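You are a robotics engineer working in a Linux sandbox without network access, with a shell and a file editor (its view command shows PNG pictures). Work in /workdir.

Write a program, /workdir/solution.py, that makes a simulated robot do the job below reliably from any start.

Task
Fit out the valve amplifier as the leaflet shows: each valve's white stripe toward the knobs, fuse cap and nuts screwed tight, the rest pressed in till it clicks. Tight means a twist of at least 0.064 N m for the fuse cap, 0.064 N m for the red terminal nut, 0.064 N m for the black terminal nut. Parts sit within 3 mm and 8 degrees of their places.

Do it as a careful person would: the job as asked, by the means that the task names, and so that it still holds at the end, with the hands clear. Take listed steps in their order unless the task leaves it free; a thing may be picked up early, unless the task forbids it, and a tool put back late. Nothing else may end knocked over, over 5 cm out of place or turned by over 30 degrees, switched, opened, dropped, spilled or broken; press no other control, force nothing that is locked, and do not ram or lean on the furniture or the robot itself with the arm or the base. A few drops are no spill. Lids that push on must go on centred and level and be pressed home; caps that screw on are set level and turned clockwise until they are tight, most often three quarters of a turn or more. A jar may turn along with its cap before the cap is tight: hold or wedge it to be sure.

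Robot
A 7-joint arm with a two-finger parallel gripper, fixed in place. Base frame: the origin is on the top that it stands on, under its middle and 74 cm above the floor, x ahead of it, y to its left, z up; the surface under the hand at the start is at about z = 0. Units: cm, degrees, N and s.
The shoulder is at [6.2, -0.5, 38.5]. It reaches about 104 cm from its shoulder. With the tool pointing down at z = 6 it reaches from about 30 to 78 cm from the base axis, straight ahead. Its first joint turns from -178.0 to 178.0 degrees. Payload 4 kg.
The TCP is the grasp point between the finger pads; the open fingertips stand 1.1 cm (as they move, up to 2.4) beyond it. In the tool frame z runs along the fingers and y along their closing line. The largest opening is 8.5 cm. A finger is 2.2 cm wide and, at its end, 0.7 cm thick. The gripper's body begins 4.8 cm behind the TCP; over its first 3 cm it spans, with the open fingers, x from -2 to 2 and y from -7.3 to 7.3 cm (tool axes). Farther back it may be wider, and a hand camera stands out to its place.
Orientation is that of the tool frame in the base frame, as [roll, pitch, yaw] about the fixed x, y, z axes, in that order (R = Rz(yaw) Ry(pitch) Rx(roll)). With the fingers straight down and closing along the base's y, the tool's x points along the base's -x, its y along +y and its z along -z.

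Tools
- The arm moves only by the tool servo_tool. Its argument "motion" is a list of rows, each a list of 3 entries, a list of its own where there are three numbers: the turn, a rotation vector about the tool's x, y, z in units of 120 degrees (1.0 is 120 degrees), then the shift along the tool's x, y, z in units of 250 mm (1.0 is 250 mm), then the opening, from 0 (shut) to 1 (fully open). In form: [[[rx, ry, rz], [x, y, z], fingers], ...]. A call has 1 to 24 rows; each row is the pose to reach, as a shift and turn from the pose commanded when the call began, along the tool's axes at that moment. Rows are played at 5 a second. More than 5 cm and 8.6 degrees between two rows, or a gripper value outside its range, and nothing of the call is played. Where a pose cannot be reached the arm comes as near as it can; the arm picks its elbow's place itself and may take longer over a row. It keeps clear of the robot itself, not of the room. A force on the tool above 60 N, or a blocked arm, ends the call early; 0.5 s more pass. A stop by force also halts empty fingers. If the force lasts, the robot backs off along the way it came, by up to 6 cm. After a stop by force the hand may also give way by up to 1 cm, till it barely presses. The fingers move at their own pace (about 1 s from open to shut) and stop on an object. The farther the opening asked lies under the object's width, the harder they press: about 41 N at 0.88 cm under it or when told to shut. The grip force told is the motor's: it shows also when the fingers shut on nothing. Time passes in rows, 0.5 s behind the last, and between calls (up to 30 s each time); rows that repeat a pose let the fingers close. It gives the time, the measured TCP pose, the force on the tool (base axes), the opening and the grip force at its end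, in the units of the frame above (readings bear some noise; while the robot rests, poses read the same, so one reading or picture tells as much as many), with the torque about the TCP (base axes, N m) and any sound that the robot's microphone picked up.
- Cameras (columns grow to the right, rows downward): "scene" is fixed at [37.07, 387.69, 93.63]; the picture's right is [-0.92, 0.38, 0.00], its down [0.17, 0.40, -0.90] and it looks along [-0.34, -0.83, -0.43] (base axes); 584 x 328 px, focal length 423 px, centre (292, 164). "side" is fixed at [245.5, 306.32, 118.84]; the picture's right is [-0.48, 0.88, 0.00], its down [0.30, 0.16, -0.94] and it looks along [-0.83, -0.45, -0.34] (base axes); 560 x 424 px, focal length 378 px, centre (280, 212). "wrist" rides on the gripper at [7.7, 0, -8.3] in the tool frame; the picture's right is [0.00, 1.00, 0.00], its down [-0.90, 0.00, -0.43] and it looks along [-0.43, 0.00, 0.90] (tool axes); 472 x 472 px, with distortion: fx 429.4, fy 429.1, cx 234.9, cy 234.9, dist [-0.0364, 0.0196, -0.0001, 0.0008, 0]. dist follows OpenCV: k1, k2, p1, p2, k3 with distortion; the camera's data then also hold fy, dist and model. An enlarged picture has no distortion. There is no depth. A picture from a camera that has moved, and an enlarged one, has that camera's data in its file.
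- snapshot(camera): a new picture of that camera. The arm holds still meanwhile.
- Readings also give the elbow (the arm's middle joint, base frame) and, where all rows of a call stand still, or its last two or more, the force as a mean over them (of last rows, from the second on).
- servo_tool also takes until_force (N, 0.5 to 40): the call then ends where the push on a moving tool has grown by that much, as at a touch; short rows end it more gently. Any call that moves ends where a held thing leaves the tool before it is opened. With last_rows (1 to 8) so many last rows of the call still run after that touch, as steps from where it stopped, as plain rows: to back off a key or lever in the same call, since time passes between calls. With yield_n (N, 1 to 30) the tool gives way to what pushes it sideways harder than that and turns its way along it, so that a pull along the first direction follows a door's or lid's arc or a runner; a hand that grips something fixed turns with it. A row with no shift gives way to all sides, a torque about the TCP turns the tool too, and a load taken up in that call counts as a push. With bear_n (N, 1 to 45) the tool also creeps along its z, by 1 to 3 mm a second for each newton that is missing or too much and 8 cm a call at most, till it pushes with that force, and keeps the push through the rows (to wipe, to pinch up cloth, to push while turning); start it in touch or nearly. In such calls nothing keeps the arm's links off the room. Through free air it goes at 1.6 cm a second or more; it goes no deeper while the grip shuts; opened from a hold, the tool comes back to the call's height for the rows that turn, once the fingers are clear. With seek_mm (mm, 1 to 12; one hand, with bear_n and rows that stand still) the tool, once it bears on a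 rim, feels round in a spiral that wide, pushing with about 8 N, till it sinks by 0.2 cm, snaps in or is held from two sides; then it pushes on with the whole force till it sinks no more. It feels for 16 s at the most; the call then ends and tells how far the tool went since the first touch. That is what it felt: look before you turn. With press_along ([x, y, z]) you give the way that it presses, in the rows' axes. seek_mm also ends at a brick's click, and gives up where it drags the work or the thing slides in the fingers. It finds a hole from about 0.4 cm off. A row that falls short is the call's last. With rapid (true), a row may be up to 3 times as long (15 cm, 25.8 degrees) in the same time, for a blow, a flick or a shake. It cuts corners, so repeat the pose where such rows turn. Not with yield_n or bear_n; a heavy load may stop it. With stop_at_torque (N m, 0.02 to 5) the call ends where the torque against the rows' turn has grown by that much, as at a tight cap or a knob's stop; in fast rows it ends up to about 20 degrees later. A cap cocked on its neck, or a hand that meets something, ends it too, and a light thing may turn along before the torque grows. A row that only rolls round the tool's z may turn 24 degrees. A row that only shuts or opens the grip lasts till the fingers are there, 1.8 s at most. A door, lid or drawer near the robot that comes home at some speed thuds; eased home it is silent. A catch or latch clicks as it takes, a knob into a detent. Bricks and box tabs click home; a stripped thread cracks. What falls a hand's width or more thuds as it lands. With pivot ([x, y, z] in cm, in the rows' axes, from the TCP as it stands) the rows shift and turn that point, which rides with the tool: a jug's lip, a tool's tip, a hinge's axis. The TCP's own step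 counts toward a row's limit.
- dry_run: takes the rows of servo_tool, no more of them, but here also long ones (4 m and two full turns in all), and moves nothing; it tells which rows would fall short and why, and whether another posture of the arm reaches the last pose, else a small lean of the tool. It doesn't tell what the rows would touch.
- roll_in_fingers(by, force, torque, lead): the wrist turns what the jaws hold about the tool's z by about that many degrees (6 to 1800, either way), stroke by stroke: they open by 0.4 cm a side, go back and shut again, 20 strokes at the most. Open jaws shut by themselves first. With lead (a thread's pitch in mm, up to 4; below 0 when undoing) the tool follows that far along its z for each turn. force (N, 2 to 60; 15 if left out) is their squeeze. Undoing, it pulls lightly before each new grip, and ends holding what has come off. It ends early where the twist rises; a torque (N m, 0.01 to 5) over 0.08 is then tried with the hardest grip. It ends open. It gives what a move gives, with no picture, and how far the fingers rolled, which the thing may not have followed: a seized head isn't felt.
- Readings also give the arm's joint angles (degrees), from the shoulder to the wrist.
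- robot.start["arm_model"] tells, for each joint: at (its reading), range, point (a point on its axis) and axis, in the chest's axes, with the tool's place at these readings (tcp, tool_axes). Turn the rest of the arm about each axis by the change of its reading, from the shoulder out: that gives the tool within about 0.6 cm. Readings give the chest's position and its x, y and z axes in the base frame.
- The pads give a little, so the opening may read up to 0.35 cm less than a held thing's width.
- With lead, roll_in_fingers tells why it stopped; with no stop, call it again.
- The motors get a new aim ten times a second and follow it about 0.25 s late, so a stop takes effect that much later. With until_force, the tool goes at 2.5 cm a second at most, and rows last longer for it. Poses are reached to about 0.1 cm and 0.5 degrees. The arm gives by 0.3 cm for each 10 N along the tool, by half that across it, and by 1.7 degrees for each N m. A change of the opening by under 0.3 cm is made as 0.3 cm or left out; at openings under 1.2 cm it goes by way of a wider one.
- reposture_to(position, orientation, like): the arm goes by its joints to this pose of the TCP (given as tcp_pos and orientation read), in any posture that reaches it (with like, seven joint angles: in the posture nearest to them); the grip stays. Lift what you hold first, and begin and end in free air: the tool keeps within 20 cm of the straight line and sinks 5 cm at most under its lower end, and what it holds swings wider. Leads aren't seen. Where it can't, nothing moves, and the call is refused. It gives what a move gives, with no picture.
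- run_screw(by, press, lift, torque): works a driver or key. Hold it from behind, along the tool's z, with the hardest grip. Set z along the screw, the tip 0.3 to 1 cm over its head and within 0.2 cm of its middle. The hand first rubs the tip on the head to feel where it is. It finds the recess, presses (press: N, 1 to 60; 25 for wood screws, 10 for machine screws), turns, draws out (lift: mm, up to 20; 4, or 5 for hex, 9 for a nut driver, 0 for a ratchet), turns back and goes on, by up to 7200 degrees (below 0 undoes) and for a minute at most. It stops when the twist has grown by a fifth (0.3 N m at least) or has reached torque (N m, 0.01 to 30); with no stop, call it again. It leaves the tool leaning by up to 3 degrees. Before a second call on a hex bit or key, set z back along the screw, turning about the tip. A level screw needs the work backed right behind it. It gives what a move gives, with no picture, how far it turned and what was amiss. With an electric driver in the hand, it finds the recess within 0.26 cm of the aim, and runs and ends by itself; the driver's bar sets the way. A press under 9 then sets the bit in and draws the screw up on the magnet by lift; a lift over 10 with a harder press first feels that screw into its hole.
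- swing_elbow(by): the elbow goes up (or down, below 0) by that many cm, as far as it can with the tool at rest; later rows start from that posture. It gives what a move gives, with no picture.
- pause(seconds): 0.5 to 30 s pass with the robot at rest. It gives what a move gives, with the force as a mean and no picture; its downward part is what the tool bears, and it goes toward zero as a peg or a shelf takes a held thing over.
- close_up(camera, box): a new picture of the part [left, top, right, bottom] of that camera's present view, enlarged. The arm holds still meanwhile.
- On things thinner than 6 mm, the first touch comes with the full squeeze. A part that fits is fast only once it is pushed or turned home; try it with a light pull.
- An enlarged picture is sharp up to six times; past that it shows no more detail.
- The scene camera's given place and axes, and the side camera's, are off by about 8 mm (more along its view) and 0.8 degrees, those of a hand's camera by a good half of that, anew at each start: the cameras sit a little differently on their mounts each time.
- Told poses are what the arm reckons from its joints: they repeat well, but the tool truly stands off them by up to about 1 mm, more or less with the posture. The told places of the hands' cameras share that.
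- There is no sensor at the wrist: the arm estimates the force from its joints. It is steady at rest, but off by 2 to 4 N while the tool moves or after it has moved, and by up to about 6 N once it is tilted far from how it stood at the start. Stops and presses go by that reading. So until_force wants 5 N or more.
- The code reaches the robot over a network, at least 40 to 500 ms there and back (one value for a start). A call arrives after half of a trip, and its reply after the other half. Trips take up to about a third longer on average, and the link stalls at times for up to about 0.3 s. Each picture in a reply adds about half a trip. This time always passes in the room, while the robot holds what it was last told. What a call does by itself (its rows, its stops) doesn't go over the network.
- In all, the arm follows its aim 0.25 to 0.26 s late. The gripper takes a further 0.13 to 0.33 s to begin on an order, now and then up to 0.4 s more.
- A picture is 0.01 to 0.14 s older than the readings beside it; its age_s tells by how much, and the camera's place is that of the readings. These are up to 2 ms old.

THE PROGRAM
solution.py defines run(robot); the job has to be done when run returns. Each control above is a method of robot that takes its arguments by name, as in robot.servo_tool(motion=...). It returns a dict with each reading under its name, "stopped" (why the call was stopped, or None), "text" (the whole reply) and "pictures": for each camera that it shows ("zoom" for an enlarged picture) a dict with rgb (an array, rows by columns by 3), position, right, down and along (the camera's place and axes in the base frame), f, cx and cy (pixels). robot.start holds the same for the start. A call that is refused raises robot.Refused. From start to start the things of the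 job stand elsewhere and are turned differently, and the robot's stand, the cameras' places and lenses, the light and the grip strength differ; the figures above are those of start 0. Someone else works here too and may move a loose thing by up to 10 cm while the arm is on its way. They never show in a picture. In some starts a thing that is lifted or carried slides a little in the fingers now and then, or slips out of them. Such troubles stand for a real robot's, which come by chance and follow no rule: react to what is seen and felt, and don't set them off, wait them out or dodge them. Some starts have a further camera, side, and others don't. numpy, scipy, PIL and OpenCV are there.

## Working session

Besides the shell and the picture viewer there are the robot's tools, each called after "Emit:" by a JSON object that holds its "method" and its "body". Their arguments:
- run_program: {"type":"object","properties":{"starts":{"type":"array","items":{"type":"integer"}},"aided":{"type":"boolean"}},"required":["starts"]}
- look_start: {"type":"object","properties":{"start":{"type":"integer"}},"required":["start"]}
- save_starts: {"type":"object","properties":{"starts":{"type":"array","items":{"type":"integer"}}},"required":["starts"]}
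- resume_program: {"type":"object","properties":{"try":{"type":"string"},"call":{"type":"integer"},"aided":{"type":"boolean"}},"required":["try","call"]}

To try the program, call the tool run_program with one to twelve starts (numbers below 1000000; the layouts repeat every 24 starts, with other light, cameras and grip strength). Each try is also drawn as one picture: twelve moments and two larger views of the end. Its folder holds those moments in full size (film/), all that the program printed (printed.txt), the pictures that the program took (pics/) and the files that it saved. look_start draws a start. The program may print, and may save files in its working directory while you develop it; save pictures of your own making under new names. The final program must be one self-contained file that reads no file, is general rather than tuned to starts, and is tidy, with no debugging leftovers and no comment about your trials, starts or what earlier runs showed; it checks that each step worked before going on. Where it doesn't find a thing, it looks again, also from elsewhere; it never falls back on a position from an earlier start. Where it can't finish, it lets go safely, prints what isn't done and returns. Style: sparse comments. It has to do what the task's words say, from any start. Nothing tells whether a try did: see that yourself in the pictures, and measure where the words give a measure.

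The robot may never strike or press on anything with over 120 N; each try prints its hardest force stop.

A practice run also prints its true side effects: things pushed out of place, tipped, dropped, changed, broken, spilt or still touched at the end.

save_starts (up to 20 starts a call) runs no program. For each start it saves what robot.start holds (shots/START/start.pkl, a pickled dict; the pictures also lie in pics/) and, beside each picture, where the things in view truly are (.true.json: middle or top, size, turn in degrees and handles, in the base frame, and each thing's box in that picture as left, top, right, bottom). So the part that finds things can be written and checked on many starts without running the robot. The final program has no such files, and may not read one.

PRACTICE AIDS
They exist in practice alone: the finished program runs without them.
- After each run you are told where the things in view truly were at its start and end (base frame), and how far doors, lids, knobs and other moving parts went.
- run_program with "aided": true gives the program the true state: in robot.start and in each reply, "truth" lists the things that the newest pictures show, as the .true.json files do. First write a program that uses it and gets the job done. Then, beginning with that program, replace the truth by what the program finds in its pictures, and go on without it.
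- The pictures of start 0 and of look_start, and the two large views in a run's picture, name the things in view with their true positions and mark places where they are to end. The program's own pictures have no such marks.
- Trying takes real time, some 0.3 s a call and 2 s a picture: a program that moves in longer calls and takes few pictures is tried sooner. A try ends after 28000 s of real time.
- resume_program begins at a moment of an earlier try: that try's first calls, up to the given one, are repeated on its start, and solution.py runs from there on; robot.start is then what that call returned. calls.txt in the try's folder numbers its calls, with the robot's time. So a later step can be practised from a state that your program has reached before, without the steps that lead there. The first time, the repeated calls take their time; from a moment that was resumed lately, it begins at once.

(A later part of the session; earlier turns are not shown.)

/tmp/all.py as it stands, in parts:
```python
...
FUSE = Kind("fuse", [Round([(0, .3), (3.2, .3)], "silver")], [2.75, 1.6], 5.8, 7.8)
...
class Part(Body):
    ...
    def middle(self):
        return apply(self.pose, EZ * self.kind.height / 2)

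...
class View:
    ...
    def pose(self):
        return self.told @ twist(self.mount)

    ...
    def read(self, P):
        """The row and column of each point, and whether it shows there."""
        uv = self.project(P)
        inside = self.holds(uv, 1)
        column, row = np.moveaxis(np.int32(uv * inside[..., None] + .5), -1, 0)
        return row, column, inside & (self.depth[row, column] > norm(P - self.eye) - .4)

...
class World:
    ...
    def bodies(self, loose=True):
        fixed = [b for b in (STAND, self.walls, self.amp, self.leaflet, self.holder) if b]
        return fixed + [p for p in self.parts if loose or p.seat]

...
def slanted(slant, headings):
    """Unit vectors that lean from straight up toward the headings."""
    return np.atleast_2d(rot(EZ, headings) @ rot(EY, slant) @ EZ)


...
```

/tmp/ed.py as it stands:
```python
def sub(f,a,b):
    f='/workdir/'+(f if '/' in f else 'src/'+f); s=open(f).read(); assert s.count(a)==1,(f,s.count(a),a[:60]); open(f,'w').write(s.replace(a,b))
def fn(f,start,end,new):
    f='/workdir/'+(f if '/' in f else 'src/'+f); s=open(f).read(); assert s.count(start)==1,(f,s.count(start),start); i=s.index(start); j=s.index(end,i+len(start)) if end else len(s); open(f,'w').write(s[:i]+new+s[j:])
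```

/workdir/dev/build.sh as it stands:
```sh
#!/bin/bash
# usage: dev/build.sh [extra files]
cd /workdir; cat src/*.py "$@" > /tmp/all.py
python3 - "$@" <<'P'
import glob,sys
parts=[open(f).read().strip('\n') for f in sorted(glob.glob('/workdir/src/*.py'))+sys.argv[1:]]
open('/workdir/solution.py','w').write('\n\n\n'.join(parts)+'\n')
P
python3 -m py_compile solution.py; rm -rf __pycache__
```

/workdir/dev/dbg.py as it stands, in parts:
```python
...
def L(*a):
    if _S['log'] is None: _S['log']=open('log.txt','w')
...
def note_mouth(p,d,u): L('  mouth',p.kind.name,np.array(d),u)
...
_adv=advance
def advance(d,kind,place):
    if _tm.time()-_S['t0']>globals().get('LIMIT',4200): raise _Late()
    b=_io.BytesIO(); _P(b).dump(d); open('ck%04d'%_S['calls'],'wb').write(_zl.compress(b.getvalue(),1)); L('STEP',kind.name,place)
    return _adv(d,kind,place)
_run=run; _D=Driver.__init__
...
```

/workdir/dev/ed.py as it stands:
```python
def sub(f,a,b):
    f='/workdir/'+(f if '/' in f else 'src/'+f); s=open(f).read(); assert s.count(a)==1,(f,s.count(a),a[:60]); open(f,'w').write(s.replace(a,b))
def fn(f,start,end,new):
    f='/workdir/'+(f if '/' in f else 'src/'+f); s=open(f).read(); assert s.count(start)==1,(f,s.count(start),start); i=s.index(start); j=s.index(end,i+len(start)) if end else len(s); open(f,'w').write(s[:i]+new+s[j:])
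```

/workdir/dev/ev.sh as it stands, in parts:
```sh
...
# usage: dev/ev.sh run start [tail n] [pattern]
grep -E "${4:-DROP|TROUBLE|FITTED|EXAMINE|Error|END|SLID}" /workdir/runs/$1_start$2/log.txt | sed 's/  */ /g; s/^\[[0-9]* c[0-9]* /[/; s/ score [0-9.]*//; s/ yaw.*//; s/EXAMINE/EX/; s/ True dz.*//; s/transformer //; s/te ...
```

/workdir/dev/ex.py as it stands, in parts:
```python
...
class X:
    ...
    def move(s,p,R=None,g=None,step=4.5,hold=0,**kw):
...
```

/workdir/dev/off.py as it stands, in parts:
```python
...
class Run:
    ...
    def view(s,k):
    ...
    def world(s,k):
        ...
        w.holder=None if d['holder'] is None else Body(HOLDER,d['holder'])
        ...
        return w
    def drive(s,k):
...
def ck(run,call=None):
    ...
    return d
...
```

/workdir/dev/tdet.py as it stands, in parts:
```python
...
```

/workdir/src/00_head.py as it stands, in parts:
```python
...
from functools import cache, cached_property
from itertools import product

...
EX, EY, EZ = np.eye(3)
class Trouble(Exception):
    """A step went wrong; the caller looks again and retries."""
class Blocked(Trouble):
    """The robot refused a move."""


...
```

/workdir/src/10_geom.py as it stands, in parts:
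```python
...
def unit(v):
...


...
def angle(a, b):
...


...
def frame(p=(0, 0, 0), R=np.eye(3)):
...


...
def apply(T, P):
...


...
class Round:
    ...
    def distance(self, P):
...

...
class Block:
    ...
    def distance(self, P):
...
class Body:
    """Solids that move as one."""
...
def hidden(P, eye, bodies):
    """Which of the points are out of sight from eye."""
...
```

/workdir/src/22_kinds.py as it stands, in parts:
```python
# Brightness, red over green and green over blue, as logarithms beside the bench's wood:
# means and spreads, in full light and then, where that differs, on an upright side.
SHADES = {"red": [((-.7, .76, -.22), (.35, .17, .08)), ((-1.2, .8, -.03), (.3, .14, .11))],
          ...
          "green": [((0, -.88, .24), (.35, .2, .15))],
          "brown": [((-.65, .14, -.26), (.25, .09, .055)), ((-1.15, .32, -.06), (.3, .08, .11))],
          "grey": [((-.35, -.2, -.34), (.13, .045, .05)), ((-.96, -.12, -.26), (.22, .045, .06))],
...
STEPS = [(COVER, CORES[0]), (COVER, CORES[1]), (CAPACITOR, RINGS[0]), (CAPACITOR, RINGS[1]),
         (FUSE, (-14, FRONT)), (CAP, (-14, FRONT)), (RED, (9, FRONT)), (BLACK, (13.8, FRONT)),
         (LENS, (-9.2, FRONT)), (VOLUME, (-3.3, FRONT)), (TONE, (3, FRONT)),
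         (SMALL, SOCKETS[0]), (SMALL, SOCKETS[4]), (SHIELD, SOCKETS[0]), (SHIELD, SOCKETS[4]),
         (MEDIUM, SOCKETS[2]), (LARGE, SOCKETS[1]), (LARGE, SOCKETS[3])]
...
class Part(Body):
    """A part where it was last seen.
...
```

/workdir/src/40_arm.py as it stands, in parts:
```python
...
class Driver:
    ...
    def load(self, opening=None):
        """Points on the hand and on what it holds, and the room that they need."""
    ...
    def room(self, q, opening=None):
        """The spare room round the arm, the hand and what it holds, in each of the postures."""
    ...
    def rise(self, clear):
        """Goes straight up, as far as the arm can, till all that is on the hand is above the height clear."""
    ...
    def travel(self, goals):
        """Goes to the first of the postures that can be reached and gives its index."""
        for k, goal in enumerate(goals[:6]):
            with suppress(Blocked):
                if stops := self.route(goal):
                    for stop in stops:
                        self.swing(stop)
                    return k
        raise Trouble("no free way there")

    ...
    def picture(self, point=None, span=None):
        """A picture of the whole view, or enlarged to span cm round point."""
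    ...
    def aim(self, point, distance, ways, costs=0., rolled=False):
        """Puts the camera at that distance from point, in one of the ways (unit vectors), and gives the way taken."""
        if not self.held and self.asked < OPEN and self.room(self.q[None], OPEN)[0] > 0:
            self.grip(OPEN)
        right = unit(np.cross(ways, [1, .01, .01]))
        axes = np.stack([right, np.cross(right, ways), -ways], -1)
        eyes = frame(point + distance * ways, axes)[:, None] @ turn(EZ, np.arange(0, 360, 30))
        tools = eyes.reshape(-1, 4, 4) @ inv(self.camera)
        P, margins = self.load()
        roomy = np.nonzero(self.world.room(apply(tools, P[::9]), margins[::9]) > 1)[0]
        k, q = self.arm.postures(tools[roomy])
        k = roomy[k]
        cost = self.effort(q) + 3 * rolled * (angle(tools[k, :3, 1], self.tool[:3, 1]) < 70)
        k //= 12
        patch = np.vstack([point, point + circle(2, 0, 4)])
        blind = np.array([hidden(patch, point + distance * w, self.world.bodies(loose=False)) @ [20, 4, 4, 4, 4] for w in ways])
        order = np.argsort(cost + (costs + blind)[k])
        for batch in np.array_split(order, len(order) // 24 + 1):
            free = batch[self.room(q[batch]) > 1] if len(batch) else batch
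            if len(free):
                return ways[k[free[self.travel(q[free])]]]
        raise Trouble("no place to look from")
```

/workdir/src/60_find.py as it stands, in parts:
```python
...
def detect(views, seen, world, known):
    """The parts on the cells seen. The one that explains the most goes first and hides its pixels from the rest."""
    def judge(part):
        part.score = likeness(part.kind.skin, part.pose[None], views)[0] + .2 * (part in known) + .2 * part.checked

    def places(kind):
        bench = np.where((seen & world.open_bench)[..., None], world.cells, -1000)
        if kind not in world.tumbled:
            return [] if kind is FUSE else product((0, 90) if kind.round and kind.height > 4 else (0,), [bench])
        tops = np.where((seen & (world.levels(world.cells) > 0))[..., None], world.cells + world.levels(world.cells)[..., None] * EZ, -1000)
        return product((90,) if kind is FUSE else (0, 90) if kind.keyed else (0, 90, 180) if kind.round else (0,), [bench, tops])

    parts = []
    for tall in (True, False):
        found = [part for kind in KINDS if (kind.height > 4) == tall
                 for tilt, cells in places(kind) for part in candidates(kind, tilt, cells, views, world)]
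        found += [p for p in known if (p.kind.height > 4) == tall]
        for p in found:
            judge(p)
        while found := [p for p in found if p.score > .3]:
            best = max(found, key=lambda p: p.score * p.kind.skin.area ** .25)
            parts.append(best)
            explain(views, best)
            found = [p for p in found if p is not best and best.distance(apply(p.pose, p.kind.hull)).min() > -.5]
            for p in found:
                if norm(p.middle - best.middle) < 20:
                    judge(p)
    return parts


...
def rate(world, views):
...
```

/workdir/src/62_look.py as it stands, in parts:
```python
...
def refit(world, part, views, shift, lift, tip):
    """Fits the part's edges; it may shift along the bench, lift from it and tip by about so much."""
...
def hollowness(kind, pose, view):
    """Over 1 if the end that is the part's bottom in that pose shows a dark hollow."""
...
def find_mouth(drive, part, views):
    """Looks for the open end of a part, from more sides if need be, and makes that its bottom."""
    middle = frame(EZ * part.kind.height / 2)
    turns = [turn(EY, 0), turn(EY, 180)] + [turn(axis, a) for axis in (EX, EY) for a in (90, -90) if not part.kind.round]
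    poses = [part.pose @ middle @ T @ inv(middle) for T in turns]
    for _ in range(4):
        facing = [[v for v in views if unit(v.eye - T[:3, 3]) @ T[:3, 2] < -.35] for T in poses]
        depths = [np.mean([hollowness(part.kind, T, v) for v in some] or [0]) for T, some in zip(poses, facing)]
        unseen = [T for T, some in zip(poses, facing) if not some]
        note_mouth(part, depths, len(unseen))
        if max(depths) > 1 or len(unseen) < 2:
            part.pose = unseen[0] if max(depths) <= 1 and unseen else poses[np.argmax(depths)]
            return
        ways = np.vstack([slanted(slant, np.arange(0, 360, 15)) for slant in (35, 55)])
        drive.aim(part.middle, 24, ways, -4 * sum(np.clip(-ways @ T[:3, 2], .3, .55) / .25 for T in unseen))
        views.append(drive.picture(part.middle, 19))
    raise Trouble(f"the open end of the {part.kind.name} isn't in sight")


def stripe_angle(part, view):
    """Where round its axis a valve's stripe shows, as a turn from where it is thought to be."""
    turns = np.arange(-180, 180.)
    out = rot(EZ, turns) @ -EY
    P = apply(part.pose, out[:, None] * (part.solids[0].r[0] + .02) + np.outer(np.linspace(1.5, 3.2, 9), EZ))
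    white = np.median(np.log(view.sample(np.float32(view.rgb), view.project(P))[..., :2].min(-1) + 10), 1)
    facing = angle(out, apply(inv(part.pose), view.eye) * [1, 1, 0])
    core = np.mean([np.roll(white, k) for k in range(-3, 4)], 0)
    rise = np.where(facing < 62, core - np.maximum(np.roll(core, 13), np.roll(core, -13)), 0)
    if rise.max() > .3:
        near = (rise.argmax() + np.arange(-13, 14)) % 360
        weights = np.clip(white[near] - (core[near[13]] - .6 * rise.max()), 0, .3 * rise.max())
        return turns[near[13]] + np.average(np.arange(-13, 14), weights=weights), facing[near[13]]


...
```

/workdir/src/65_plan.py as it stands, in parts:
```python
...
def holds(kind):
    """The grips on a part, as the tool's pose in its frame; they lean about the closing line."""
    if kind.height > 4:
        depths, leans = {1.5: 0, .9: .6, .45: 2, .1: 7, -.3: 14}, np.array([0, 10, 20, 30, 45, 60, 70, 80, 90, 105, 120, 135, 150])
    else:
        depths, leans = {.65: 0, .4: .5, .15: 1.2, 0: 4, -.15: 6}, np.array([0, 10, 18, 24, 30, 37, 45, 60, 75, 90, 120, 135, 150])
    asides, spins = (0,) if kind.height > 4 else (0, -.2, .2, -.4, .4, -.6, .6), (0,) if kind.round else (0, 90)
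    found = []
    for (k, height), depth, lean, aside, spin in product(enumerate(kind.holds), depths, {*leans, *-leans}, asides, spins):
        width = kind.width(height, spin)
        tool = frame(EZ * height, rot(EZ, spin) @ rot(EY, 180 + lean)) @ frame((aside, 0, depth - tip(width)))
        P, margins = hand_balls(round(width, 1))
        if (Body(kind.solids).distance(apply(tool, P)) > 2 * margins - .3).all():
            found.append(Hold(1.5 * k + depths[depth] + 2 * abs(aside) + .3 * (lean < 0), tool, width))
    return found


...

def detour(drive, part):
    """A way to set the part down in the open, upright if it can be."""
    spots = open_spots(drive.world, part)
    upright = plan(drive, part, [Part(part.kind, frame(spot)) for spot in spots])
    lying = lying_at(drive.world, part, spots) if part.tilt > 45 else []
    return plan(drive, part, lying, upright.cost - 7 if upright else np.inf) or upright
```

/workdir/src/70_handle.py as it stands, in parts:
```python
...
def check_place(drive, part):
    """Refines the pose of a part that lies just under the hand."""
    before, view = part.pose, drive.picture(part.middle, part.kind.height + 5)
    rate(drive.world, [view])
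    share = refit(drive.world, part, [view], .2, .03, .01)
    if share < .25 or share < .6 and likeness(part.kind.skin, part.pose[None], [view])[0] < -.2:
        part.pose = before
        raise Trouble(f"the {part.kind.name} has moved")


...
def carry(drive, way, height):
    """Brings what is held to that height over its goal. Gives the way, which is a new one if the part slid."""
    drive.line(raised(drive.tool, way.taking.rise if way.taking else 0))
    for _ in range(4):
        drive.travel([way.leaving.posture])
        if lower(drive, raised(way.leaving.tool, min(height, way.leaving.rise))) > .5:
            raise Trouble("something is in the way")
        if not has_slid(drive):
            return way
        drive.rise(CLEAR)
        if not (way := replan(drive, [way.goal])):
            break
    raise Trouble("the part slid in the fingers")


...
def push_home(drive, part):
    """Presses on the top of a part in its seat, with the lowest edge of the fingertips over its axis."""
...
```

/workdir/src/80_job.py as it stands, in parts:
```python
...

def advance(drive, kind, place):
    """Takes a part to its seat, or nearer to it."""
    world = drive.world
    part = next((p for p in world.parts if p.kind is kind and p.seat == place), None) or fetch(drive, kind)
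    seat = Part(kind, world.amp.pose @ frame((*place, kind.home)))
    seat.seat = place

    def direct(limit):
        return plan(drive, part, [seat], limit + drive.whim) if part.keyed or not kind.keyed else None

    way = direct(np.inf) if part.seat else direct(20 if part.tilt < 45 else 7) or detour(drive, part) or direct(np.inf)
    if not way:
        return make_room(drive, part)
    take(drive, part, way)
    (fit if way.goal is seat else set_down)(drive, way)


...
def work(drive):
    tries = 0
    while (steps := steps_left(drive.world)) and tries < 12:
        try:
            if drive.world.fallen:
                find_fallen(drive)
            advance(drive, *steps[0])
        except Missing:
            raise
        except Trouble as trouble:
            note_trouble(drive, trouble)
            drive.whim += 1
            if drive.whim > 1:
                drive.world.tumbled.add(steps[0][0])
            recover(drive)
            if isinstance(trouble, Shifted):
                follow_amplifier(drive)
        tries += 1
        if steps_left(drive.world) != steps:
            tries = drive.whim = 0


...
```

View /workdir/pics/t.png

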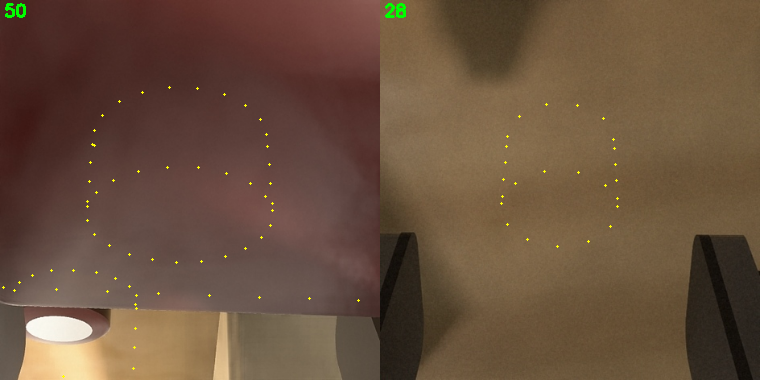

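```bash
cd /workdir; python3 - <<'E'
exec(open('dev/ed.py').read())
sub('70_handle.py','''    rate(drive.world, [view])
    share = refit(''','''    if hidden(part.middle[None], view.eye, [body for body in drive.world.bodies() if body is not part])[0]:
        return
    rate(drive.world, [view])
    share = refit(''')
sub('65_plan.py',"        if (Body(kind.solids).distance(apply(tool, P)) > 2 * margins - .3).all():","        if depth + width / 4 > .25 and (Body(kind.solids).distance(apply(tool, P)) > 2 * margins - .3).all():")
sub('65_plan.py','''def detour(drive, part):
    """A way to set the part down in the open, upright if it can be."""''','''def detour(drive, part, tries=0):
    """A way to set the part down in the open: upright, unless it is much easier to lay it."""''')
sub('65_plan.py',"upright.cost - 7 if upright else np.inf","upright.cost - 7 * (1 + tries) if upright else np.inf")
sub('80_job.py',"def advance(drive, kind, place):","def advance(drive, kind, place, tries):")
sub('80_job.py',"limit + drive.whim) if","limit + 4 * tries) if")
sub('80_job.py',"way = direct(np.inf) if part.seat else direct(20 if part.tilt < 45 else 7) or detour(drive, part) or direct(np.inf)","limit = np.inf if part.seat or kind is FUSE else 20 if part.tilt < 45 else 7\n    way = direct(limit) or detour(drive, part, tries) or direct(np.inf)")
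sub('80_job.py',"advance(drive, *steps[0])","advance(drive, *steps[0], tries)")
sub('dev/dbg.py',"def advance(d,kind,place):","def advance(d,kind,place,tries):")
sub('dev/dbg.py',"return _adv(d,kind,place)","return _adv(d,kind,place,tries)")
fn('62_look.py',"    for _ in range(4):\n        facing","def stripe_angle",'''    ways = np.vstack([slanted(slant, np.arange(0, 360, 15)) for slant in (35, 55)])
    for looks_left in (3, 2, 1, 0):
        facing = [[v for v in views if unit(v.eye - T[:3, 3]) @ T[:3, 2] < -.35] for T in poses]
        depths = [np.mean([hollowness(part.kind, T, v) for v in some] or [0]) for T, some in zip(poses, facing)]
        unseen = [T for T, some in zip(poses, facing) if not some]
        note_mouth(part, depths, len(unseen))
        if max(depths) > 1 or len(unseen) < 2 or not looks_left:
            break
        with suppress(Trouble):
            drive.aim(part.middle, 24, ways, -4 * sum(np.clip(-ways @ T[:3, 2], .3, .55) / .25 for T in unseen))
            views.append(drive.picture(part.middle, 19))
    part.pose = unseen[0] if max(depths) <= 1 and unseen else poses[np.argmax(depths)]


''')
sub('40_arm.py','''        for batch in np.array_split(order, len(order) // 24 + 1):
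            free = batch[self.room(q[batch]) > 1] if len(batch) else batch
            if len(free):
                return ways[k[free[self.travel(q[free])]]]
''','''        batches = (batch[self.room(q[batch]) > 1] for batch in np.array_split(order, len(order) // 24 + 1) if len(batch))
        for free in islice(filter(len, batches), 3):
            with suppress(Blocked):
                return ways[k[free[self.travel(q[free])]]]
''')
sub('40_arm.py','raise Trouble("no free way there")','raise Blocked("no free way there")')
sub('00_head.py','from itertools import product','from itertools import islice, product')
sub('00_head.py','"""The robot refused a move."""','"""There is no way to make a move."""')
fn('60_find.py',"    def places(kind):","    parts = []\n",'''    def places(kind):
        bench = np.where((seen & world.open_bench)[..., None], world.cells, -1000)
        if kind not in world.tumbled:
            return [] if kind is FUSE else product((0, 90) if kind.round and kind.height > 4 else (0,), [bench])
        levels = world.levels(world.cells)[..., None]
        tops = np.where(seen[..., None] & (levels > 0), world.cells + levels * EZ, -1000)
        return product((90,) if kind is FUSE else (0, 90) if kind.keyed else (0, 90, 180) if kind.round else (0,), [bench, tops])

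''')
E
export OMP_NUM_THREADS=1; python3 - <<'E'
import pickle,numpy as np
np.set_printoptions(precision=2,suppress=True)
S=pickle.load(open('/tmp/S.pkl','rb'))
for k in S:
    if k[0]=='brown': print(k,len(S[k]),*np.percentile(S[k],[2,10,50,90,98],axis=0).T)
E
```

```text
('brown', 'knob', 'top') 2017 [-0.9  -0.79 -0.61 -0.17  0.21] [-0.15 -0.04  0.12  0.23  0.3 ] [-0.34 -0.31 -0.25 -0.15 -0.09]
('brown', 'knob', 'side') 709 [-1.75 -1.61 -1.32 -0.89 -0.14] [-0.07  0.16  0.32  0.43  0.49] [-0.27 -0.19 -0.02  0.15  0.27]
('brown', 'valve', 'top') 1659 [-1.17 -1.   -0.76 -0.42  0.24] [-0.13 -0.03  0.05  0.12  0.16] [-0.34 -0.28 -0.23 -0.14 -0.04]
('brown', 'valve', 'side') 476 [-1.68 -1.4  -1.06 -0.5   0.15] [-0.13 -0.03  0.15  0.25  0.3 ] [-0.29 -0.21 -0.04  0.14  0.23]
('brown', 'cover', 'top') 4193 [-0.72 -0.65 -0.54 -0.39 -0.23] [0.05 0.12 0.21 0.26 0.29] [-0.34 -0.32 -0.29 -0.25 -0.19]
('brown', 'cover', 'side') 1917 [-1.6  -1.35 -1.04 -0.74 -0.24] [-0.06  0.17  0.35  0.45  0.51] [-0.31 -0.25 -0.1   0.08  0.2 ]
```

```bash
cd /workdir; python3 - <<'E'
exec(open('dev/ed.py').read())
sub('22_kinds.py','''"brown": [((-.65, .14, -.26), (.25, .09, .055)), ((-1.15, .32, -.06), (.3, .08, .11))],''','''"brown": [((-.65, .14, -.26), (.25, .09, .055)), ((-.65, .24, -.28), (.2, .06, .05)), ((-1.25, .32, -.06), (.35, .08, .11))],''')
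sub('22_kinds.py',"# means and spreads, in full light and then, where that differs, on an upright side.","# means and spreads, in full light and, where that differs, in shadow or on an upright side.")
E
cat > /tmp/x.py <<'E'
_press=press; _rg=np.random.default_rng(int(_tm.time()*1000)%100000)
def press(d):
    if d.held and _rg.random()<.6: L('   (no in-grip press)'); return False
    return _press(d)
E
dev/build.sh dev/dbg.py /tmp/x.py; export OMP_NUM_THREADS=1 OPENBLAS_NUM_THREADS=1; time python3 - <<'E'
exec(open('dev/off.py').read())
def note_press(d): pass
d=ck('028_start33',800)
class Stop(Exception): pass
for kind,place in (STEPS[0],STEPS[2],STEPS[8],STEPS[9],STEPS[10],STEPS[12],STEPS[14],STEPS[16]):
    p=Part(kind,d.world.amp.pose@frame((*place,kind.home))); p.seat=place; d.world.parts=[q for q in d.world.parts if q.seat!=place]+[p]
    def grip(o): 
        f=sys._getframe(1).f_locals; s=f['stance']; print(kind.name,round(s.cost,1),round(angle(s.tool[:3,2],-EZ)),s.rise.round(1),s.posture.round(),round(time.time()-t,1)); raise Stop
    d.grip=grip; t=time.time()
    try: print(push_home(d,p))
    except Stop: pass
E
```

```text
transformer cover 1.1 0 7.9 [-11.  26.  -0. 111.   0.  43.  56.] 0.1
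capacitor 1.0 0 7.9 [-23.  21.  -0. 118.   0.  40. -22.] 0.3
lamp lens 1.4 0 7.5 [-38.  30. -48. 134.  44.  33. -15.] 0.2
large knob 1.4 9 7.6 [ 21.  25.  43. 136. 154. -38.  29.] 0.1
small knob 2.3 9 7.6 [ -61.   27.  -47.  139. -146.  -37.  -29.] 0.1
small valve 0.8 0 7.6 [-53.   9.  -0. 131.   0.  40. -28.] 0.1
valve shield 1.0 0 11.3 [-53.   3.  -0. 126.   0.  51. -22.] 0.2
large valve 0.4 0 7.6 [-13.  10.  -0. 121.   0.  49. -13.] 0.1
real	0m2.117s
user	0m1.869s
sys	0m0.184s
```

```bash
cd /workdir; export OMP_NUM_THREADS=1 OPENBLAS_NUM_THREADS=1; python3 dev/tdet.py 023_start0 023_start1 023_start2 023_start4 023_start6 023_start7 028_start24 > /tmp/a.txt 2>&1 & cd /workdir; OMP_NUM_THREADS=1 python3 dev/tdet.py 028_start27 028_start29 028_start31 028_start33 028_start35 028_start37 028_start38 > /tmp/b.txt 2>&1; wait; cat /tmp/a.txt /tmp/b.txt | cut -c1-220
```

```text
start0 [(0.68, 'black ter')] [] []
start1 [(0.63, 'black ter')] [] []
start2 [(0.44, 'large val')] [] []
start4 [(0.71, 'black ter')] [('MISS', 'large valve', [52.0, 59.0, 2.0])] [('valve shield', [-47.0, 19.0, 2.0], 90, 0.75)]
start6 [(0.72, 'black ter')] [] []
start7 [(0.78, 'small kno')] [('MISS', 'fuse cap', [29.0, -51.0, 1.0])] [('black terminal nut', [30.0, 26.0, 1.0], 0, 0.85)]
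start24 [(0.71, 'large val')] [] []
Traceback (most recent call last):
  File "/workdir/dev/tdet.py", line 6, in <module>
    R=Run(r); n=int(r.split('start')[1])%24; w=R.world(0); w.parts=[]; w.holder=None
  File "<string>", line 21, in __init__
FileNotFoundError: [Errno 2] No such file or directory: '/workdir/runs/028_start27/data.pkl'
```

Emit:
{"method": "run_program", "body": {"starts": [32,34,36,39,40,41,42,43,72,75], "aided": true}}

```text
start 32: the program ran to its end; ended at 3373 s after 1365 calls; force stops 0; side effects: none; picture: runs/032_start32/film.png
truly, at the start (base frame, cm): transformer cover middle [42.5, -10.5, 2.9], turned -90.0 degrees; transformer cover middle [40.0, -24.5, 2.9], turned 58.0 degrees; valve shield middle [24.0, 43.8, 2.1], turned -10.0 degrees; valve shield middle [12.6, 24.4, 2.1], turned -87.0 degrees; medium valve middle [11.0, 37.2, 1.8], turned -115.0 degrees; large valve middle [43.1, 61.6, 2.1], turned -80.0 degrees; large valve middle [44.6, 29.4, 2.0], turned -3.0 degrees; leaflet middle [58.4, 14.0, 13.3], turned -90.0 degrees; amplifier chassis middle [31.0, 14.0, 5.3], turned -90.0 degrees; valve holder middle [38.0, 44.0, 0.8], turned -90.0 degrees
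truly, at the end (base frame, cm): transformer cover middle [37.2, 1.5, 8.5], turned -90.0 degrees; transformer cover middle [37.2, 26.5, 8.5], turned 90.0 degrees; capacitor middle [37.2, 10.0, 8.7], turned 113.0 degrees; red terminal nut middle [24.2, 5.0, 7.1], turned 23.0 degrees; black terminal nut middle [24.2, 0.2, 7.1], turned -114.0 degrees; large knob middle [24.2, 17.3, 6.7], turned 29.0 degrees; small knob middle [24.2, 11.0, 6.7], turned -49.0 degrees; small valve middle [30.6, 0.8, 10.1], turned -90.0 degrees; valve shield middle [30.6, 27.2, 10.5], turned 145.0 degrees; valve shield middle [30.6, 0.8, 10.5], turned -165.0 degrees; medium valve middle [30.6, 14.0, 10.9], turned -90.0 degrees; large valve middle [30.6, 7.4, 11.8], turned -90.0 degrees; large valve middle [30.6, 20.6, 11.8], turned -90.0 degrees; amplifier chassis middle [31.0, 14.0, 5.3], turned -90.0 degrees; leaflet middle [59.0, 14.0, 13.3], turned -91.0 degrees

start 34: the program ran to its end; ended at 3917 s after 4979 calls; force stops 0; side effects: none; picture: runs/032_start34/film.png
truly, at the start (base frame, cm): fuse middle [29.4, 42.2, 1.6], turned -90.0 degrees; transformer cover middle [38.3, -3.1, 2.9], turned 12.0 degrees; capacitor middle [27.9, -5.1, 1.8], turned 150.0 degrees; lamp lens middle [22.8, 52.5, 0.8], turned -178.0 degrees; large knob middle [14.9, -12.8, 0.9], turned -65.0 degrees; small valve middle [23.0, 41.9, 1.4], turned -29.0 degrees; small valve middle [4.8, 30.5, 1.4], turned -44.0 degrees; valve shield middle [13.2, 44.0, 2.1], turned -115.0 degrees; valve shield middle [47.5, 49.9, 2.1], turned 40.0 degrees; medium valve middle [49.6, 60.3, 1.8], turned 79.0 degrees; large valve middle [6.3, 61.3, 2.0], turned 144.0 degrees; large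 valve middle [39.7, 33.6, 2.0], turned -3.0 degrees; amplifier chassis middle [26.0, 19.0, 5.3], turned -90.0 degrees; valve holder middle [33.0, 49.0, 0.8], turned -90.0 degrees; leaflet middle [53.4, 19.0, 13.3], turned -90.0 degrees; orange knob middle [20.0, 63.4, 0.8], turned -90.0 degrees
truly, at the end (base frame, cm): fuse middle [29.4, 42.2, 1.6], turned -90.0 degrees; transformer cover middle [38.3, -3.1, 2.9], turned 12.0 degrees; capacitor middle [27.9, -5.1, 1.8], turned 150.0 degrees; black terminal nut middle [22.5, -16.0, 0.9], turned 162.0 degrees; large knob middle [14.9, -12.8, 0.9], turned -65.0 degrees; small knob middle [17.5, -5.5, 0.9], turned 130.0 degrees; small valve middle [23.0, 41.9, 1.4], turned -29.0 degrees; small valve middle [4.8, 30.5, 1.4], turned -44.0 degrees; valve shield middle [13.2, 44.0, 2.1], turned -115.0 degrees; valve shield middle [47.5, 49.9, 2.1], turned 40.0 degrees; medium valve middle [49.6, 60.3, 1.8], turned 79.0 degrees; large valve middle [6.3, 61.3, 2.0], turned 144.0 degrees; large valve middle [39.7, 33.6, 2.0], turned -3.0 degrees; amplifier chassis middle [26.0, 19.0, 5.3], turned -90.0 degrees; valve holder middle [33.0, 49.0, 0.8], turned -90.0 degrees
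w7hp6-python3-3.13.15/lib/python3.13/json/encoder.py", line 319, in _iterencode_list
    yield buf + _floatstr(value)
                ~~~~~~~~~^^^^^^^
RecursionError: maximum recursion depth exceeded

start 36: the program ran to its end; ended at 3329 s after 1530 calls; force stops 0; side effects: none; picture: runs/032_start36/film.png
truly, at the start (base frame, cm): fuse middle [50.6, 2.0, 1.6], turned -135.0 degrees; transformer cover middle [22.2, -54.5, 2.9], turned -90.0 degrees; small valve middle [44.7, -20.7, 1.4], turned -78.0 degrees; small valve middle [44.4, 8.2, 1.4], turned 77.0 degrees; valve shield middle [74.7, -9.9, 2.1], turned 36.0 degrees; valve shield middle [43.0, 30.4, 2.1], turned -79.0 degrees; medium valve middle [51.5, -11.7, 1.8], turned 109.0 degrees; large valve middle [66.3, 16.0, 2.2], turned 148.0 degrees; large valve middle [61.6, -3.5, 2.1], turned -41.0 degrees; leaflet middle [51.2, -31.4, 13.3], turned -135.0 degrees; amplifier chassis middle [31.8, -12.0, 5.3], turned -135.0 degrees; valve holder middle [58.0, 4.2, 0.8], turned -135.0 degrees; thumb wheel middle [72.5, 10.2, 0.4], turned -135.0 degrees
truly, at the end (base frame, cm): transformer cover middle [45.0, -7.6, 8.5], turned 45.0 degrees; transformer cover middle [27.4, -25.2, 8.5], turned -135.0 degrees; capacitor middle [39.0, -13.6, 8.7], turned 35.0 degrees; capacitor middle [33.4, -19.2, 8.7], turned 51.0 degrees; red terminal nut middle [20.6, -13.6, 7.1], turned -58.0 degrees; black terminal nut middle [17.2, -17.0, 7.1], turned -11.0 degrees; large knob middle [29.3, -4.9, 6.7], turned 100.0 degrees; small knob middle [24.9, -9.3, 6.7], turned -122.0 degrees; small valve middle [22.2, -21.1, 10.1], turned -135.0 degrees; valve shield middle [22.2, -21.1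, 10.5], turned -90.0 degrees; valve shield middle [40.9, -2.4, 10.5], turned -112.0 degrees; medium valve middle [31.5, -11.7, 10.9], turned -135.0 degrees; large valve middle [36.2, -7.1, 11.8], turned -135.0 degrees; large valve middle [26.9, -16.4, 11.8], turned -135.0 degrees; amplifier chassis middle [31.8, -12.0, 5.3], turned -135.0 degrees; leaflet middle [50.5, -32.4, 13.3], turned -136.0 degrees

start 39: the program ran to its end; ended at 778 s after 311 calls; force stops 0; side effects: none; picture: runs/032_start39/film.png
truly, at the start (base frame, cm): fuse middle [50.6, 2.0, 1.6], turned -135.0 degrees; transformer cover middle [10.7, -45.4, 2.9], turned -136.0 degrees; small valve middle [47.7, 8.4, 1.4], turned -65.0 degrees; valve shield middle [51.0, 30.4, 2.1], turned 74.0 degrees; valve shield middle [31.0, 15.6, 2.1], turned 45.0 degrees; medium valve middle [72.9, 7.4, 1.8], turned -131.0 degrees; large valve middle [64.8, -6.3, 2.0], turned 174.0 degrees; large valve middle [70.7, -1.5, 2.0], turned -176.0 degrees; valve holder middle [58.0, 4.2, 0.8], turned -135.0 degrees; leaflet middle [49.4, -30.4, 13.3], turned -133.0 degrees; amplifier chassis middle [31.8, -12.0, 5.3], turned -135.0 degrees; thumb wheel middle [68.2, 14.5, 0.4], turned -135.0 degrees; thumb wheel middle [72.2, 12.7, 0.4], turned -126.0 degrees; tailpiece middle [74.4, 16.4, 0.6], turned -135.0 degrees; guitar bridge middle [78.4, 20.3, 0.7], turned -135.0 degrees
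truly, at the end (base frame, cm): transformer cover middle [45.0, -7.6, 8.5], turned 45.0 degrees; transformer cover middle [27.4, -25.2, 8.5], turned -135.0 degrees; capacitor middle [15.4, -53.3, 1.8], turned -69.0 degrees; valve shield middle [51.0, 30.4, 2.1], turned 74.0 degrees; valve shield middle [31.0, 15.6, 2.1], turned 45.0 degrees; medium valve middle [72.9, 7.4, 1.8], turned -131.0 degrees; leaflet middle [49.7, -31.5, 13.3], turned -132.0 degrees
Not done: capacitor, fuse, fuse cap, red terminal nut, black terminal nut, lamp lens, large knob, small knob, small valve, small valve, valve shield, valve shield, medium valve, large valve, large valve

start 40: the program ran to its end; ended at 7413 s after 6119 calls; force stops 0; side effects: none; picture: runs/032_start40/film.png
truly, at the start (base frame, cm): fuse middle [43.6, 2.0, 1.6], turned -135.0 degrees; transformer cover middle [5.3, -24.9, 2.9], turned -12.0 degrees; capacitor middle [2.5, -45.2, 1.8], turned 119.0 degrees; lamp lens middle [44.2, -10.9, 0.8], turned -175.0 degrees; small valve middle [58.3, 6.8, 4.6], turned 47.0 degrees; valve shield middle [35.9, 32.4, 2.1], turned 78.0 degrees; valve shield middle [46.8, 19.0, 2.1], turned 156.0 degrees; medium valve middle [18.1, 7.5, 1.8], turned -85.0 degrees; large valve middle [69.7, 4.9, 2.0], turned 119.0 degrees; large valve middle [62.3, -5.8, 2.0], turned -108.0 degrees; leaflet middle [44.1, -31.4, 13.3], turned -135.0 degrees; amplifier chassis middle [24.7, -12.0, 5.3], turned -135.0 degrees; valve holder middle [50.9, 4.2, 0.8], turned -135.0 degrees
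truly, at the end (base frame, cm): transformer cover middle [38.0, -7.5, 8.5], turned 45.0 degrees; transformer cover middle [20.3, -25.2, 8.5], turned 45.0 degrees; capacitor middle [31.9, -13.6, 8.7], turned 90.0 degrees; small valve middle [15.1, -21.1, 10.1], turned -135.0 degrees; valve shield middle [15.1, -21.1, 10.5], turned 148.0 degrees; valve shield middle [33.8, -2.4, 10.5], turned -30.0 degrees; medium valve middle [33.4, 36.9, 1.8], turned -150.0 degrees; large valve middle [69.7, 4.9, 2.1], turned 119.0 degrees; large valve middle [62.3, -5.8, 2.0], turned -108.0 degrees
64, in max
    return _wrapreduction(a, np.maximum, 'max', axis, None, out,
                          keepdims=keepdims, initial=initial, where=where)
RecursionError: maximum recursion depth exceeded

start 41: the program ran to its end; ended at 3041 s after 1489 calls; force stops 0; side effects: none; picture: runs/032_start41/film.png
truly, at the start (base frame, cm): fuse middle [47.8, 4.1, 1.6], turned -137.0 degrees; lamp lens middle [42.1, 7.1, 0.8], turned -150.0 degrees; small valve middle [46.5, 16.8, 1.4], turned -12.0 degrees; valve shield middle [45.6, 32.8, 2.1], turned 108.0 degrees; valve shield middle [22.5, 5.8, 2.1], turned 75.0 degrees; medium valve middle [40.5, 24.2, 1.8], turned -60.0 degrees; large valve middle [65.1, -4.7, 2.0], turned 162.0 degrees; large valve middle [41.2, -22.3, 2.0], turned -64.0 degrees; valve holder middle [55.2, 6.1, 0.8], turned -137.0 degrees; amplifier chassis middle [31.8, -12.0, 5.3], turned -135.0 degrees; leaflet middle [51.2, -31.4, 13.3], turned -135.0 degrees; switch tip middle [63.2, 19.4, 0.9], turned -135.0 degrees; thumb wheel middle [68.2, 14.5, 0.4], turned -135.0 degrees; thumb wheel middle [72.5, 10.2, 0.4], turned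 -135.0 degrees; orange knob middle [59.0, 23.6, 0.8], turned -135.0 degrees; tailpiece middle [74.4, 16.4, 0.6], turned -135.0 degrees
truly, at the end (base frame, cm): transformer cover middle [45.0, -7.6, 8.5], turned -134.0 degrees; transformer cover middle [27.4, -25.3, 8.5], turned 45.0 degrees; capacitor middle [33.4, -19.2, 8.7], turned -105.0 degrees; capacitor middle [39.0, -13.6, 8.7], turned -105.0 degrees; red terminal nut middle [20.6, -13.6, 7.1], turned 167.0 degrees; black terminal nut middle [17.3, -17.0, 7.1], turned 8.0 degrees; large knob middle [29.3, -4.9, 6.7], turned 80.0 degrees; small knob middle [24.9, -9.3, 6.7], turned -39.0 degrees; small valve middle [22.2, -21.1, 10.1], turned -135.0 degrees; valve shield middle [40.9, -2.4, 10.5], turned -102.0 degrees; valve shield middle [22.2, -21.1, 10.5], turned -55.0 degrees; medium valve middle [31.5, -11.7, 10.9], turned -135.0 degrees; large valve middle [36.2, -7.1, 11.8], turned -135.0 degrees; large valve middle [26.9, -16.4, 11.8], turned -135.0 degrees; amplifier chassis middle [31.8, -12.0, 5.3], turned -135.0 degrees; leaflet middle [51.6, -31.9, 13.3], turned -134.0 degrees

start 42: the program ran to its end; ended at 4954 s after 2138 calls; force stops 0; side effects: none; picture: runs/032_start42/film.png
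truly, at the start (base frame, cm): transformer cover middle [36.6, -9.7, 2.9], turned -103.0 degrees; transformer cover middle [40.6, -23.6, 2.9], turned 40.0 degrees; small knob middle [45.9, -12.8, 0.9], turned -128.0 degrees; valve shield middle [14.7, 56.0, 2.1], turned -82.0 degrees; valve shield middle [10.2, 25.7, 2.1], turned 42.0 degrees; medium valve middle [24.7, 44.1, 1.8], turned -1.0 degrees; large valve middle [48.6, 53.7, 2.0], turned -3.0 degrees; large valve middle [52.1, 43.5, 2.0], turned -49.0 degrees; leaflet middle [58.4, 14.0, 13.3], turned -90.0 degrees; amplifier chassis middle [31.0, 14.0, 5.3], turned -90.0 degrees
truly, at the end (base frame, cm): transformer cover middle [37.2, 1.5, 8.5], turned -90.0 degrees; transformer cover middle [37.2, 26.5, 8.5], turned -90.0 degrees; capacitor middle [37.2, 10.0, 8.7], turned -15.0 degrees; valve shield middle [30.6, 27.2, 10.5], turned -11.0 degrees; valve shield middle [-2.5, 40.1, 2.1], turned -66.0 degrees; medium valve middle [24.7, 44.1, 1.8], turned -1.0 degrees; large valve middle [48.6, 53.7, 2.0], turned -3.0 degrees; large valve middle [52.1, 43.5, 2.0], turned -49.0 degrees; valve holder middle [39.8, 46.0, 0.8], turned -94.0 degrees
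Not done: valve shield, medium valve, large valve, large valve

start 43: the program ran to its end; ended at 3210 s after 1520 calls; force stops 0; side effects: none; picture: runs/032_start43/film.png
truly, at the start (base frame, cm): fuse middle [54.2, 5.5, 1.6], turned -135.0 degrees; transformer cover middle [18.8, -40.5, 2.9], turned -47.0 degrees; lamp lens middle [41.2, 20.8, 0.8], turned -42.0 degrees; small valve middle [45.9, 31.5, 1.4], turned 98.0 degrees; small valve middle [69.8, 19.3, 1.4], turned 140.0 degrees; valve shield middle [83.0, -0.1, 2.1], turned -31.0 degrees; valve shield middle [55.6, 17.1, 2.1], turned 39.0 degrees; medium valve middle [69.6, -2.4, 1.8], turned -61.0 degrees; large valve middle [48.4, 11.6, 2.0], turned -133.0 degrees; large valve middle [59.3, 0.4, 6.3], turned -135.0 degrees; valve holder middle [61.5, 7.8, 0.8], turned -135.0 degrees; orange knob middle [62.5, 27.2, 0.8], turned -135.0 degrees; switch tip middle [66.8, 22.9, 0.9], turned -135.0 degrees; thumb wheel middle [71.8, 18.0, 0.4], turned -135.0 degrees; black knob middle [66.6, 31.3, 0.8], turned -135.0 degrees; cap nut middle [70.9, 27.0, 0.8], turned -135.0 degrees
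truly, at the end (base frame, cm): transformer cover middle [30.9, -21.7, 8.5], turned -134.0 degrees; transformer cover middle [48.6, -4.0, 8.5], turned -135.0 degrees; capacitor middle [42.6, -10.0, 8.7], turned -135.0 degrees; capacitor middle [36.9, -15.7, 8.7], turned 30.0 degrees; fuse cap middle [40.5, 6.2, 8.3], turned -76.0 degrees; red terminal nut middle [24.2, -10.0, 7.1], turned 76.0 degrees; lamp lens middle [37.1, 2.8, 6.7], turned -41.0 degrees; large knob middle [32.9, -1.3, 6.7], turned -74.0 degrees; small knob middle [28.4, -5.8, 6.7], turned 49.0 degrees; small valve middle [44.4, 1.1, 10.1], turned -135.0 degrees; small valve middle [25.7, -17.5, 10.1], turned -135.0 degrees; valve shield middle [83.0, -0.1, 2.1], turned -31.0 degrees; valve shield middle [44.4, 1.1, 10.5], turned 18.0 degrees; medium valve middle [69.6, -2.4, 1.8], turned -61.0 degrees; large valve middle [48.4, 11.6, 2.1], turned -133.0 degrees; large valve middle [59.2, 0.4, 6.3], turned -135.0 degrees
Not done: valve shield, valve shield, medium valve, large valve, large valve

start 72: the program ran to its end; ended at 3119 s after 1413 calls; force stops 0; side effects: va shield1 on the floor; picture: runs/032_start72/film.png
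truly, at the start (base frame, cm): transformer cover middle [15.4, -35.3, 2.9], turned -49.0 degrees; lamp lens middle [30.8, 29.0, 0.8], turned 19.0 degrees; small valve middle [62.5, 18.8, 1.4], turned -2.0 degrees; valve shield middle [19.7, 8.4, 2.1], turned 17.0 degrees; valve shield middle [35.9, 18.4, 2.1], turned 38.0 degrees; large valve middle [65.5, 12.7, 5.9], turned 139.0 degrees; large valve middle [51.8, 19.7, 2.0], turned -84.0 degrees; orange knob middle [55.4, 27.2, 0.8], turned -135.0 degrees; black knob middle [57.6, 37.1, 0.8], turned -135.0 degrees; black knob middle [59.5, 31.3, 0.8], turned -135.0 degrees; switch tip middle [59.7, 22.9, 0.9], turned -135.0 degrees; orange knob middle [63.6, 35.4, 0.8], turned -135.0 degrees; cap nut middle [63.8, 27.0, 0.8], turned -135.0 degrees; cap nut middle [67.9, 31.1, 0.8], turned -135.0 degrees; valve holder middle [54.5, 7.8, 0.8], turned -135.0 degrees; thumb wheel middle [64.7, 18.0, 0.4], turned -135.0 degrees
truly, at the end (base frame, cm): transformer cover middle [23.8, -21.7, 8.5], turned 45.0 degrees; transformer cover middle [41.5, -4.0, 8.5], turned -135.0 degrees; red terminal nut middle [17.1, -10.0, 7.1], turned -150.0 degrees; black terminal nut middle [13.7, -13.4, 7.1], turned 174.0 degrees; small valve middle [18.7, -17.5, 10.1], turned -135.0 degrees; valve shield middle [20.8, 32.6, -71.9], turned 124.0 degrees; valve shield middle [37.3, 1.1, 10.5], turned 76.0 degrees; large valve middle [65.5, 12.7, 5.9], turned 139.0 degrees; large valve middle [51.8, 19.7, 2.1], turned -84.0 degrees; amplifier chassis middle [28.3, -8.5, 5.3], turned -135.0 degrees; leaflet middle [48.4, -28.2, 13.3], turned -133.0 degrees
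Stopped: no valve shield is in sight.
Not done: valve shield, medium valve, large valve, large valve

start 75: the program ran to its end; ended at 941 s after 403 calls; force stops 0; side effects: none; picture: runs/032_start75/film.png
truly, at the start (base frame, cm): transformer cover middle [18.4, -33.7, 2.9], turned 142.0 degrees; transformer cover middle [23.5, -56.9, 2.9], turned -143.0 degrees; capacitor middle [-2.0, -25.6, 1.8], turned -76.0 degrees; capacitor middle [10.3, -26.0, 1.8], turned -144.0 degrees; fuse cap middle [-0.7, -36.5, 1.2], turned 34.0 degrees; black terminal nut middle [27.9, -28.6, 0.9], turned 33.0 degrees; lamp lens middle [39.0, -18.0, 0.8], turned 161.0 degrees; large knob middle [7.8, -36.9, 0.9], turned -76.0 degrees; small knob middle [10.3, -44.5, 0.9], turned 51.0 degrees; small valve middle [59.1, -1.9, 1.4], turned 178.0 degrees; small valve middle [44.1, -13.2, 1.4], turned -31.0 degrees; valve shield middle [21.6, 14.5, 2.1], turned 44.0 degrees; valve shield middle [42.1, 20.9, 2.1], turned -162.0 degrees; medium valve middle [53.1, 19.6, 1.8], turned -75.0 degrees; large valve middle [70.5, -5.8, 2.0], turned -163.0 degrees; large valve middle [36.4, 29.8, 2.0], turned 98.0 degrees
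truly, at the end (base frame, cm): fuse middle [14.6, 3.0, 0.3], turned -163.0 degrees; transformer cover middle [41.5, -4.0, 8.5], turned -135.0 degrees; transformer cover middle [23.8, -21.7, 8.5], turned -135.0 degrees; capacitor middle [35.5, -10.0, 8.7], turned 29.0 degrees; capacitor middle [29.8, -15.7, 8.7], turned 31.0 degrees; fuse cap middle [-0.7, -36.5, 1.2], turned 34.0 degrees; small valve middle [59.1, -1.9, 1.4], turned 178.0 degrees; small valve middle [44.1, -13.2, 1.4], turned -31.0 degrees; valve shield middle [21.6, 14.5, 2.1], turned 44.0 degrees; valve shield middle [42.1, 20.9, 2.1], turned -162.0 degrees; medium valve middle [53.1, 19.6, 1.8], turned -75.0 degrees; large valve middle [70.5, -5.8, 2.0], turned -163.0 degrees; large valve middle [36.4, 29.8, 2.0], turned 98.0 degrees; amplifier chassis middle [28.3, -8.5, 5.3], turned -135.0 degrees; valve holder middle [54.4, 7.8, 0.8], turned -135.0 degrees
Not done: fuse, fuse cap, red terminal nut, black terminal nut, lamp lens, large knob, small knob, small valve, small valve, valve shield, valve shield, medium valve, large valve, large valve
```

```bash
cd /workdir; for s in 32 34 36 39 40 41 42 43 72 75; do echo "== $s: $(grep TROUBLE runs/032_start$s/log.txt | sed 's/^\[[0-9]* c\([0-9]*\) p[0-9]*\] TROUBLE /\1 /; s/; the comm.*//; s/stopped in row [0-9]*: //; s/the //g; s/transformer //;s/terminal //' | cut -c1-50 | tr '\n' ';' | cut -c1-700)"; done
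```

```text
== 32: 1144 large valve slipped out;1252 large valve slipped out;
== 34: 
== 36: 392 red nut has moved;783 small knob slipped out;1087 no free way there;
== 39: 208 no way to grip capacitor;217 no way to grip capacitor;226 no way to grip capacitor;237 no way to grip capacitor;246 no way to grip capacitor;255 no way to grip capacitor;264 no way to grip capacitor;273 no way to grip capacitor;282 no way to grip capacitor;291 no way to grip capacitor;300 no way to grip capacitor;309 no way to grip capacitor;
== 40: 
== 41: 730 black nut isn't tight;
== 42: 339 fuse cap isn't tight;478 fuse cap isn't tight;733 red nut isn't tight;934 red nut isn't tight;1127 red nut isn't tight;1327 red nut isn't tight;1997 valve shield slipped out;2020 no free way there;2055 valve shield slipped out;2063 no free way there;2070 no free way there;2077 no free way there;2084 no free way there;2091 no free way there;2098 no free way there;2105 no free way there;2112 no free way there;2119 no free way there;
== 43: 1112 valve shield has moved;1175 held thing left tool;1207 held thing left tool;1241 held thing left tool;1274 held thing left tool;1305 held thing left tool;1346 held thing left tool;1376 held thing left tool;1408 held thing left tool;1440 held thing left tool;1477 held thing left tool;1508 held thing left tool;
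== 72: 65 cover has moved;372 fuse cap isn't tight;1290 valve shield slipped out;
== 75: 318 fuse slipped out;345 fuse slipped out;352 no way to grip fuse;357 no way to grip fuse;362 no way to grip fuse;367 no way to grip fuse;372 no way to grip fuse;377 no way to grip fuse;382 no way to grip fuse;387 no way to grip fuse;392 no way to grip fuse;397 no way to grip fuse;
```

```bash
cd /workdir; for s in 34 40; do echo == $s; grep -v "^ \|^Trace" runs/032_start$s/log.txt | tail -5 | cut -c1-260; grep -c "line" runs/032_start$s/log.txt; grep -E "^  File" runs/032_start$s/log.txt | sed 's/.*, in //' | uniq -c | head -12 | tr '\n' ' '; done; tail -3 runs/032_start34/calls.txt; grep -n -m3 "" runs/032_start34/calls.txt
```

```text
== 34
During handling of the above exception, another exception occurred:

RecursionError: maximum recursion depth exceeded

[1870 c2010 p13] END
26
      1 swing       1 call       2 run       1 g       1 get_to_know       1 survey       1 aim       1 travel       5 swing       1 rows       1 call       1 g == 40
During handling of the above exception, another exception occurred:

RecursionError: maximum recursion depth exceeded

[4350 c3190 p162] END
58
      1 g       1 call       1 _answer       2 run       1 work       2 advance       1 g       1 take       1 travel      10 swing       1 call       1 g 2008 3913.0 s dry_run
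2009 3916.4 s servo_tool
2010 3916.9 s dry_run
1:1 1.8 s servo_tool
2:2 5.9 s reposture_to
3:3 6.0 s close_up
```

```bash
cd /workdir; for s in 34 40; do grep -m3 "REFUSED" runs/032_start$s/log.txt | sed 's/  */ /g' | cut -c1-300; grep "REFUSED" runs/032_start$s/log.txt | tail -1 | sed 's/  */ /g' | cut -c1-300; done; for s in 32 36 39 41 42 43 72 75; do grep -c REFUSED runs/032_start$s/log.txt; done | tr '\n' ' '; grep -B3 -m1 REFUSED runs/032_start40/log.txt | cut -c1-200;  grep "REFUSED" runs/032_start40/log.txt | cut -d' ' -f2 | head -8 | tr '\n' ' '
```

```text
[438 c213 p52] REFUSED [ -79. -1. -30. 136. -123. -38. 33.] [ -85. -9. -27. 138. -113. -37. 38.] [ 15. -34. 34.] [ 8. -36. 39.] [-0.27 -0.71 -0.65] every row is in reach
[2284 c1248 p162] REFUSED [-102. -18. -116. 103. 116. -51. 78.] [ -91. -13. -110. 101. 111. -39. 75.] [46. 38. 45.] [48. 41. 55.] [ 0.48 0.7 -0.53] every row is in reach
[2287 c1250 p162] REFUSED [-84. -33. -79. 101. 91. -66. 81.] [-83. -27. -85. 100. 95. -57. 79.] [48. 40. 55.] [49. 40. 56.] [ 0.51 0.7 -0.5 ] every row is in reach
 L('REFUSED',d.q.round(),np.round(k['like']),d.tool[:3,3].round(),np.round(k['position']),T[:3,2],t[:200].replace('\n',' '))
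0 8 0 0 0 0 0 0 [430 c207 p51]    press None 14.19 27.8 snap
[433 c210 p52] FITTED capacitor True dz 0.0 err [-0.04  0.01  0.01] tilt 0.0 0 yaw -135.1 90.0
[433 c210 p52] STEP capacitor (4, 6.2)
[438 c213 p52] REFUSED [ -79.   -1.  -30.  136. -123.  -38.   33.] [ -85.   -9.  -27.  138. -113.  -37.   38.] [ 15. -34.  34.] [  8. -36.  39.] [-0.27 -0.71 -0.65] every row is in reach
c213 c1248 c1250 c1252 c1254 c1256 c1258 c1260 
```

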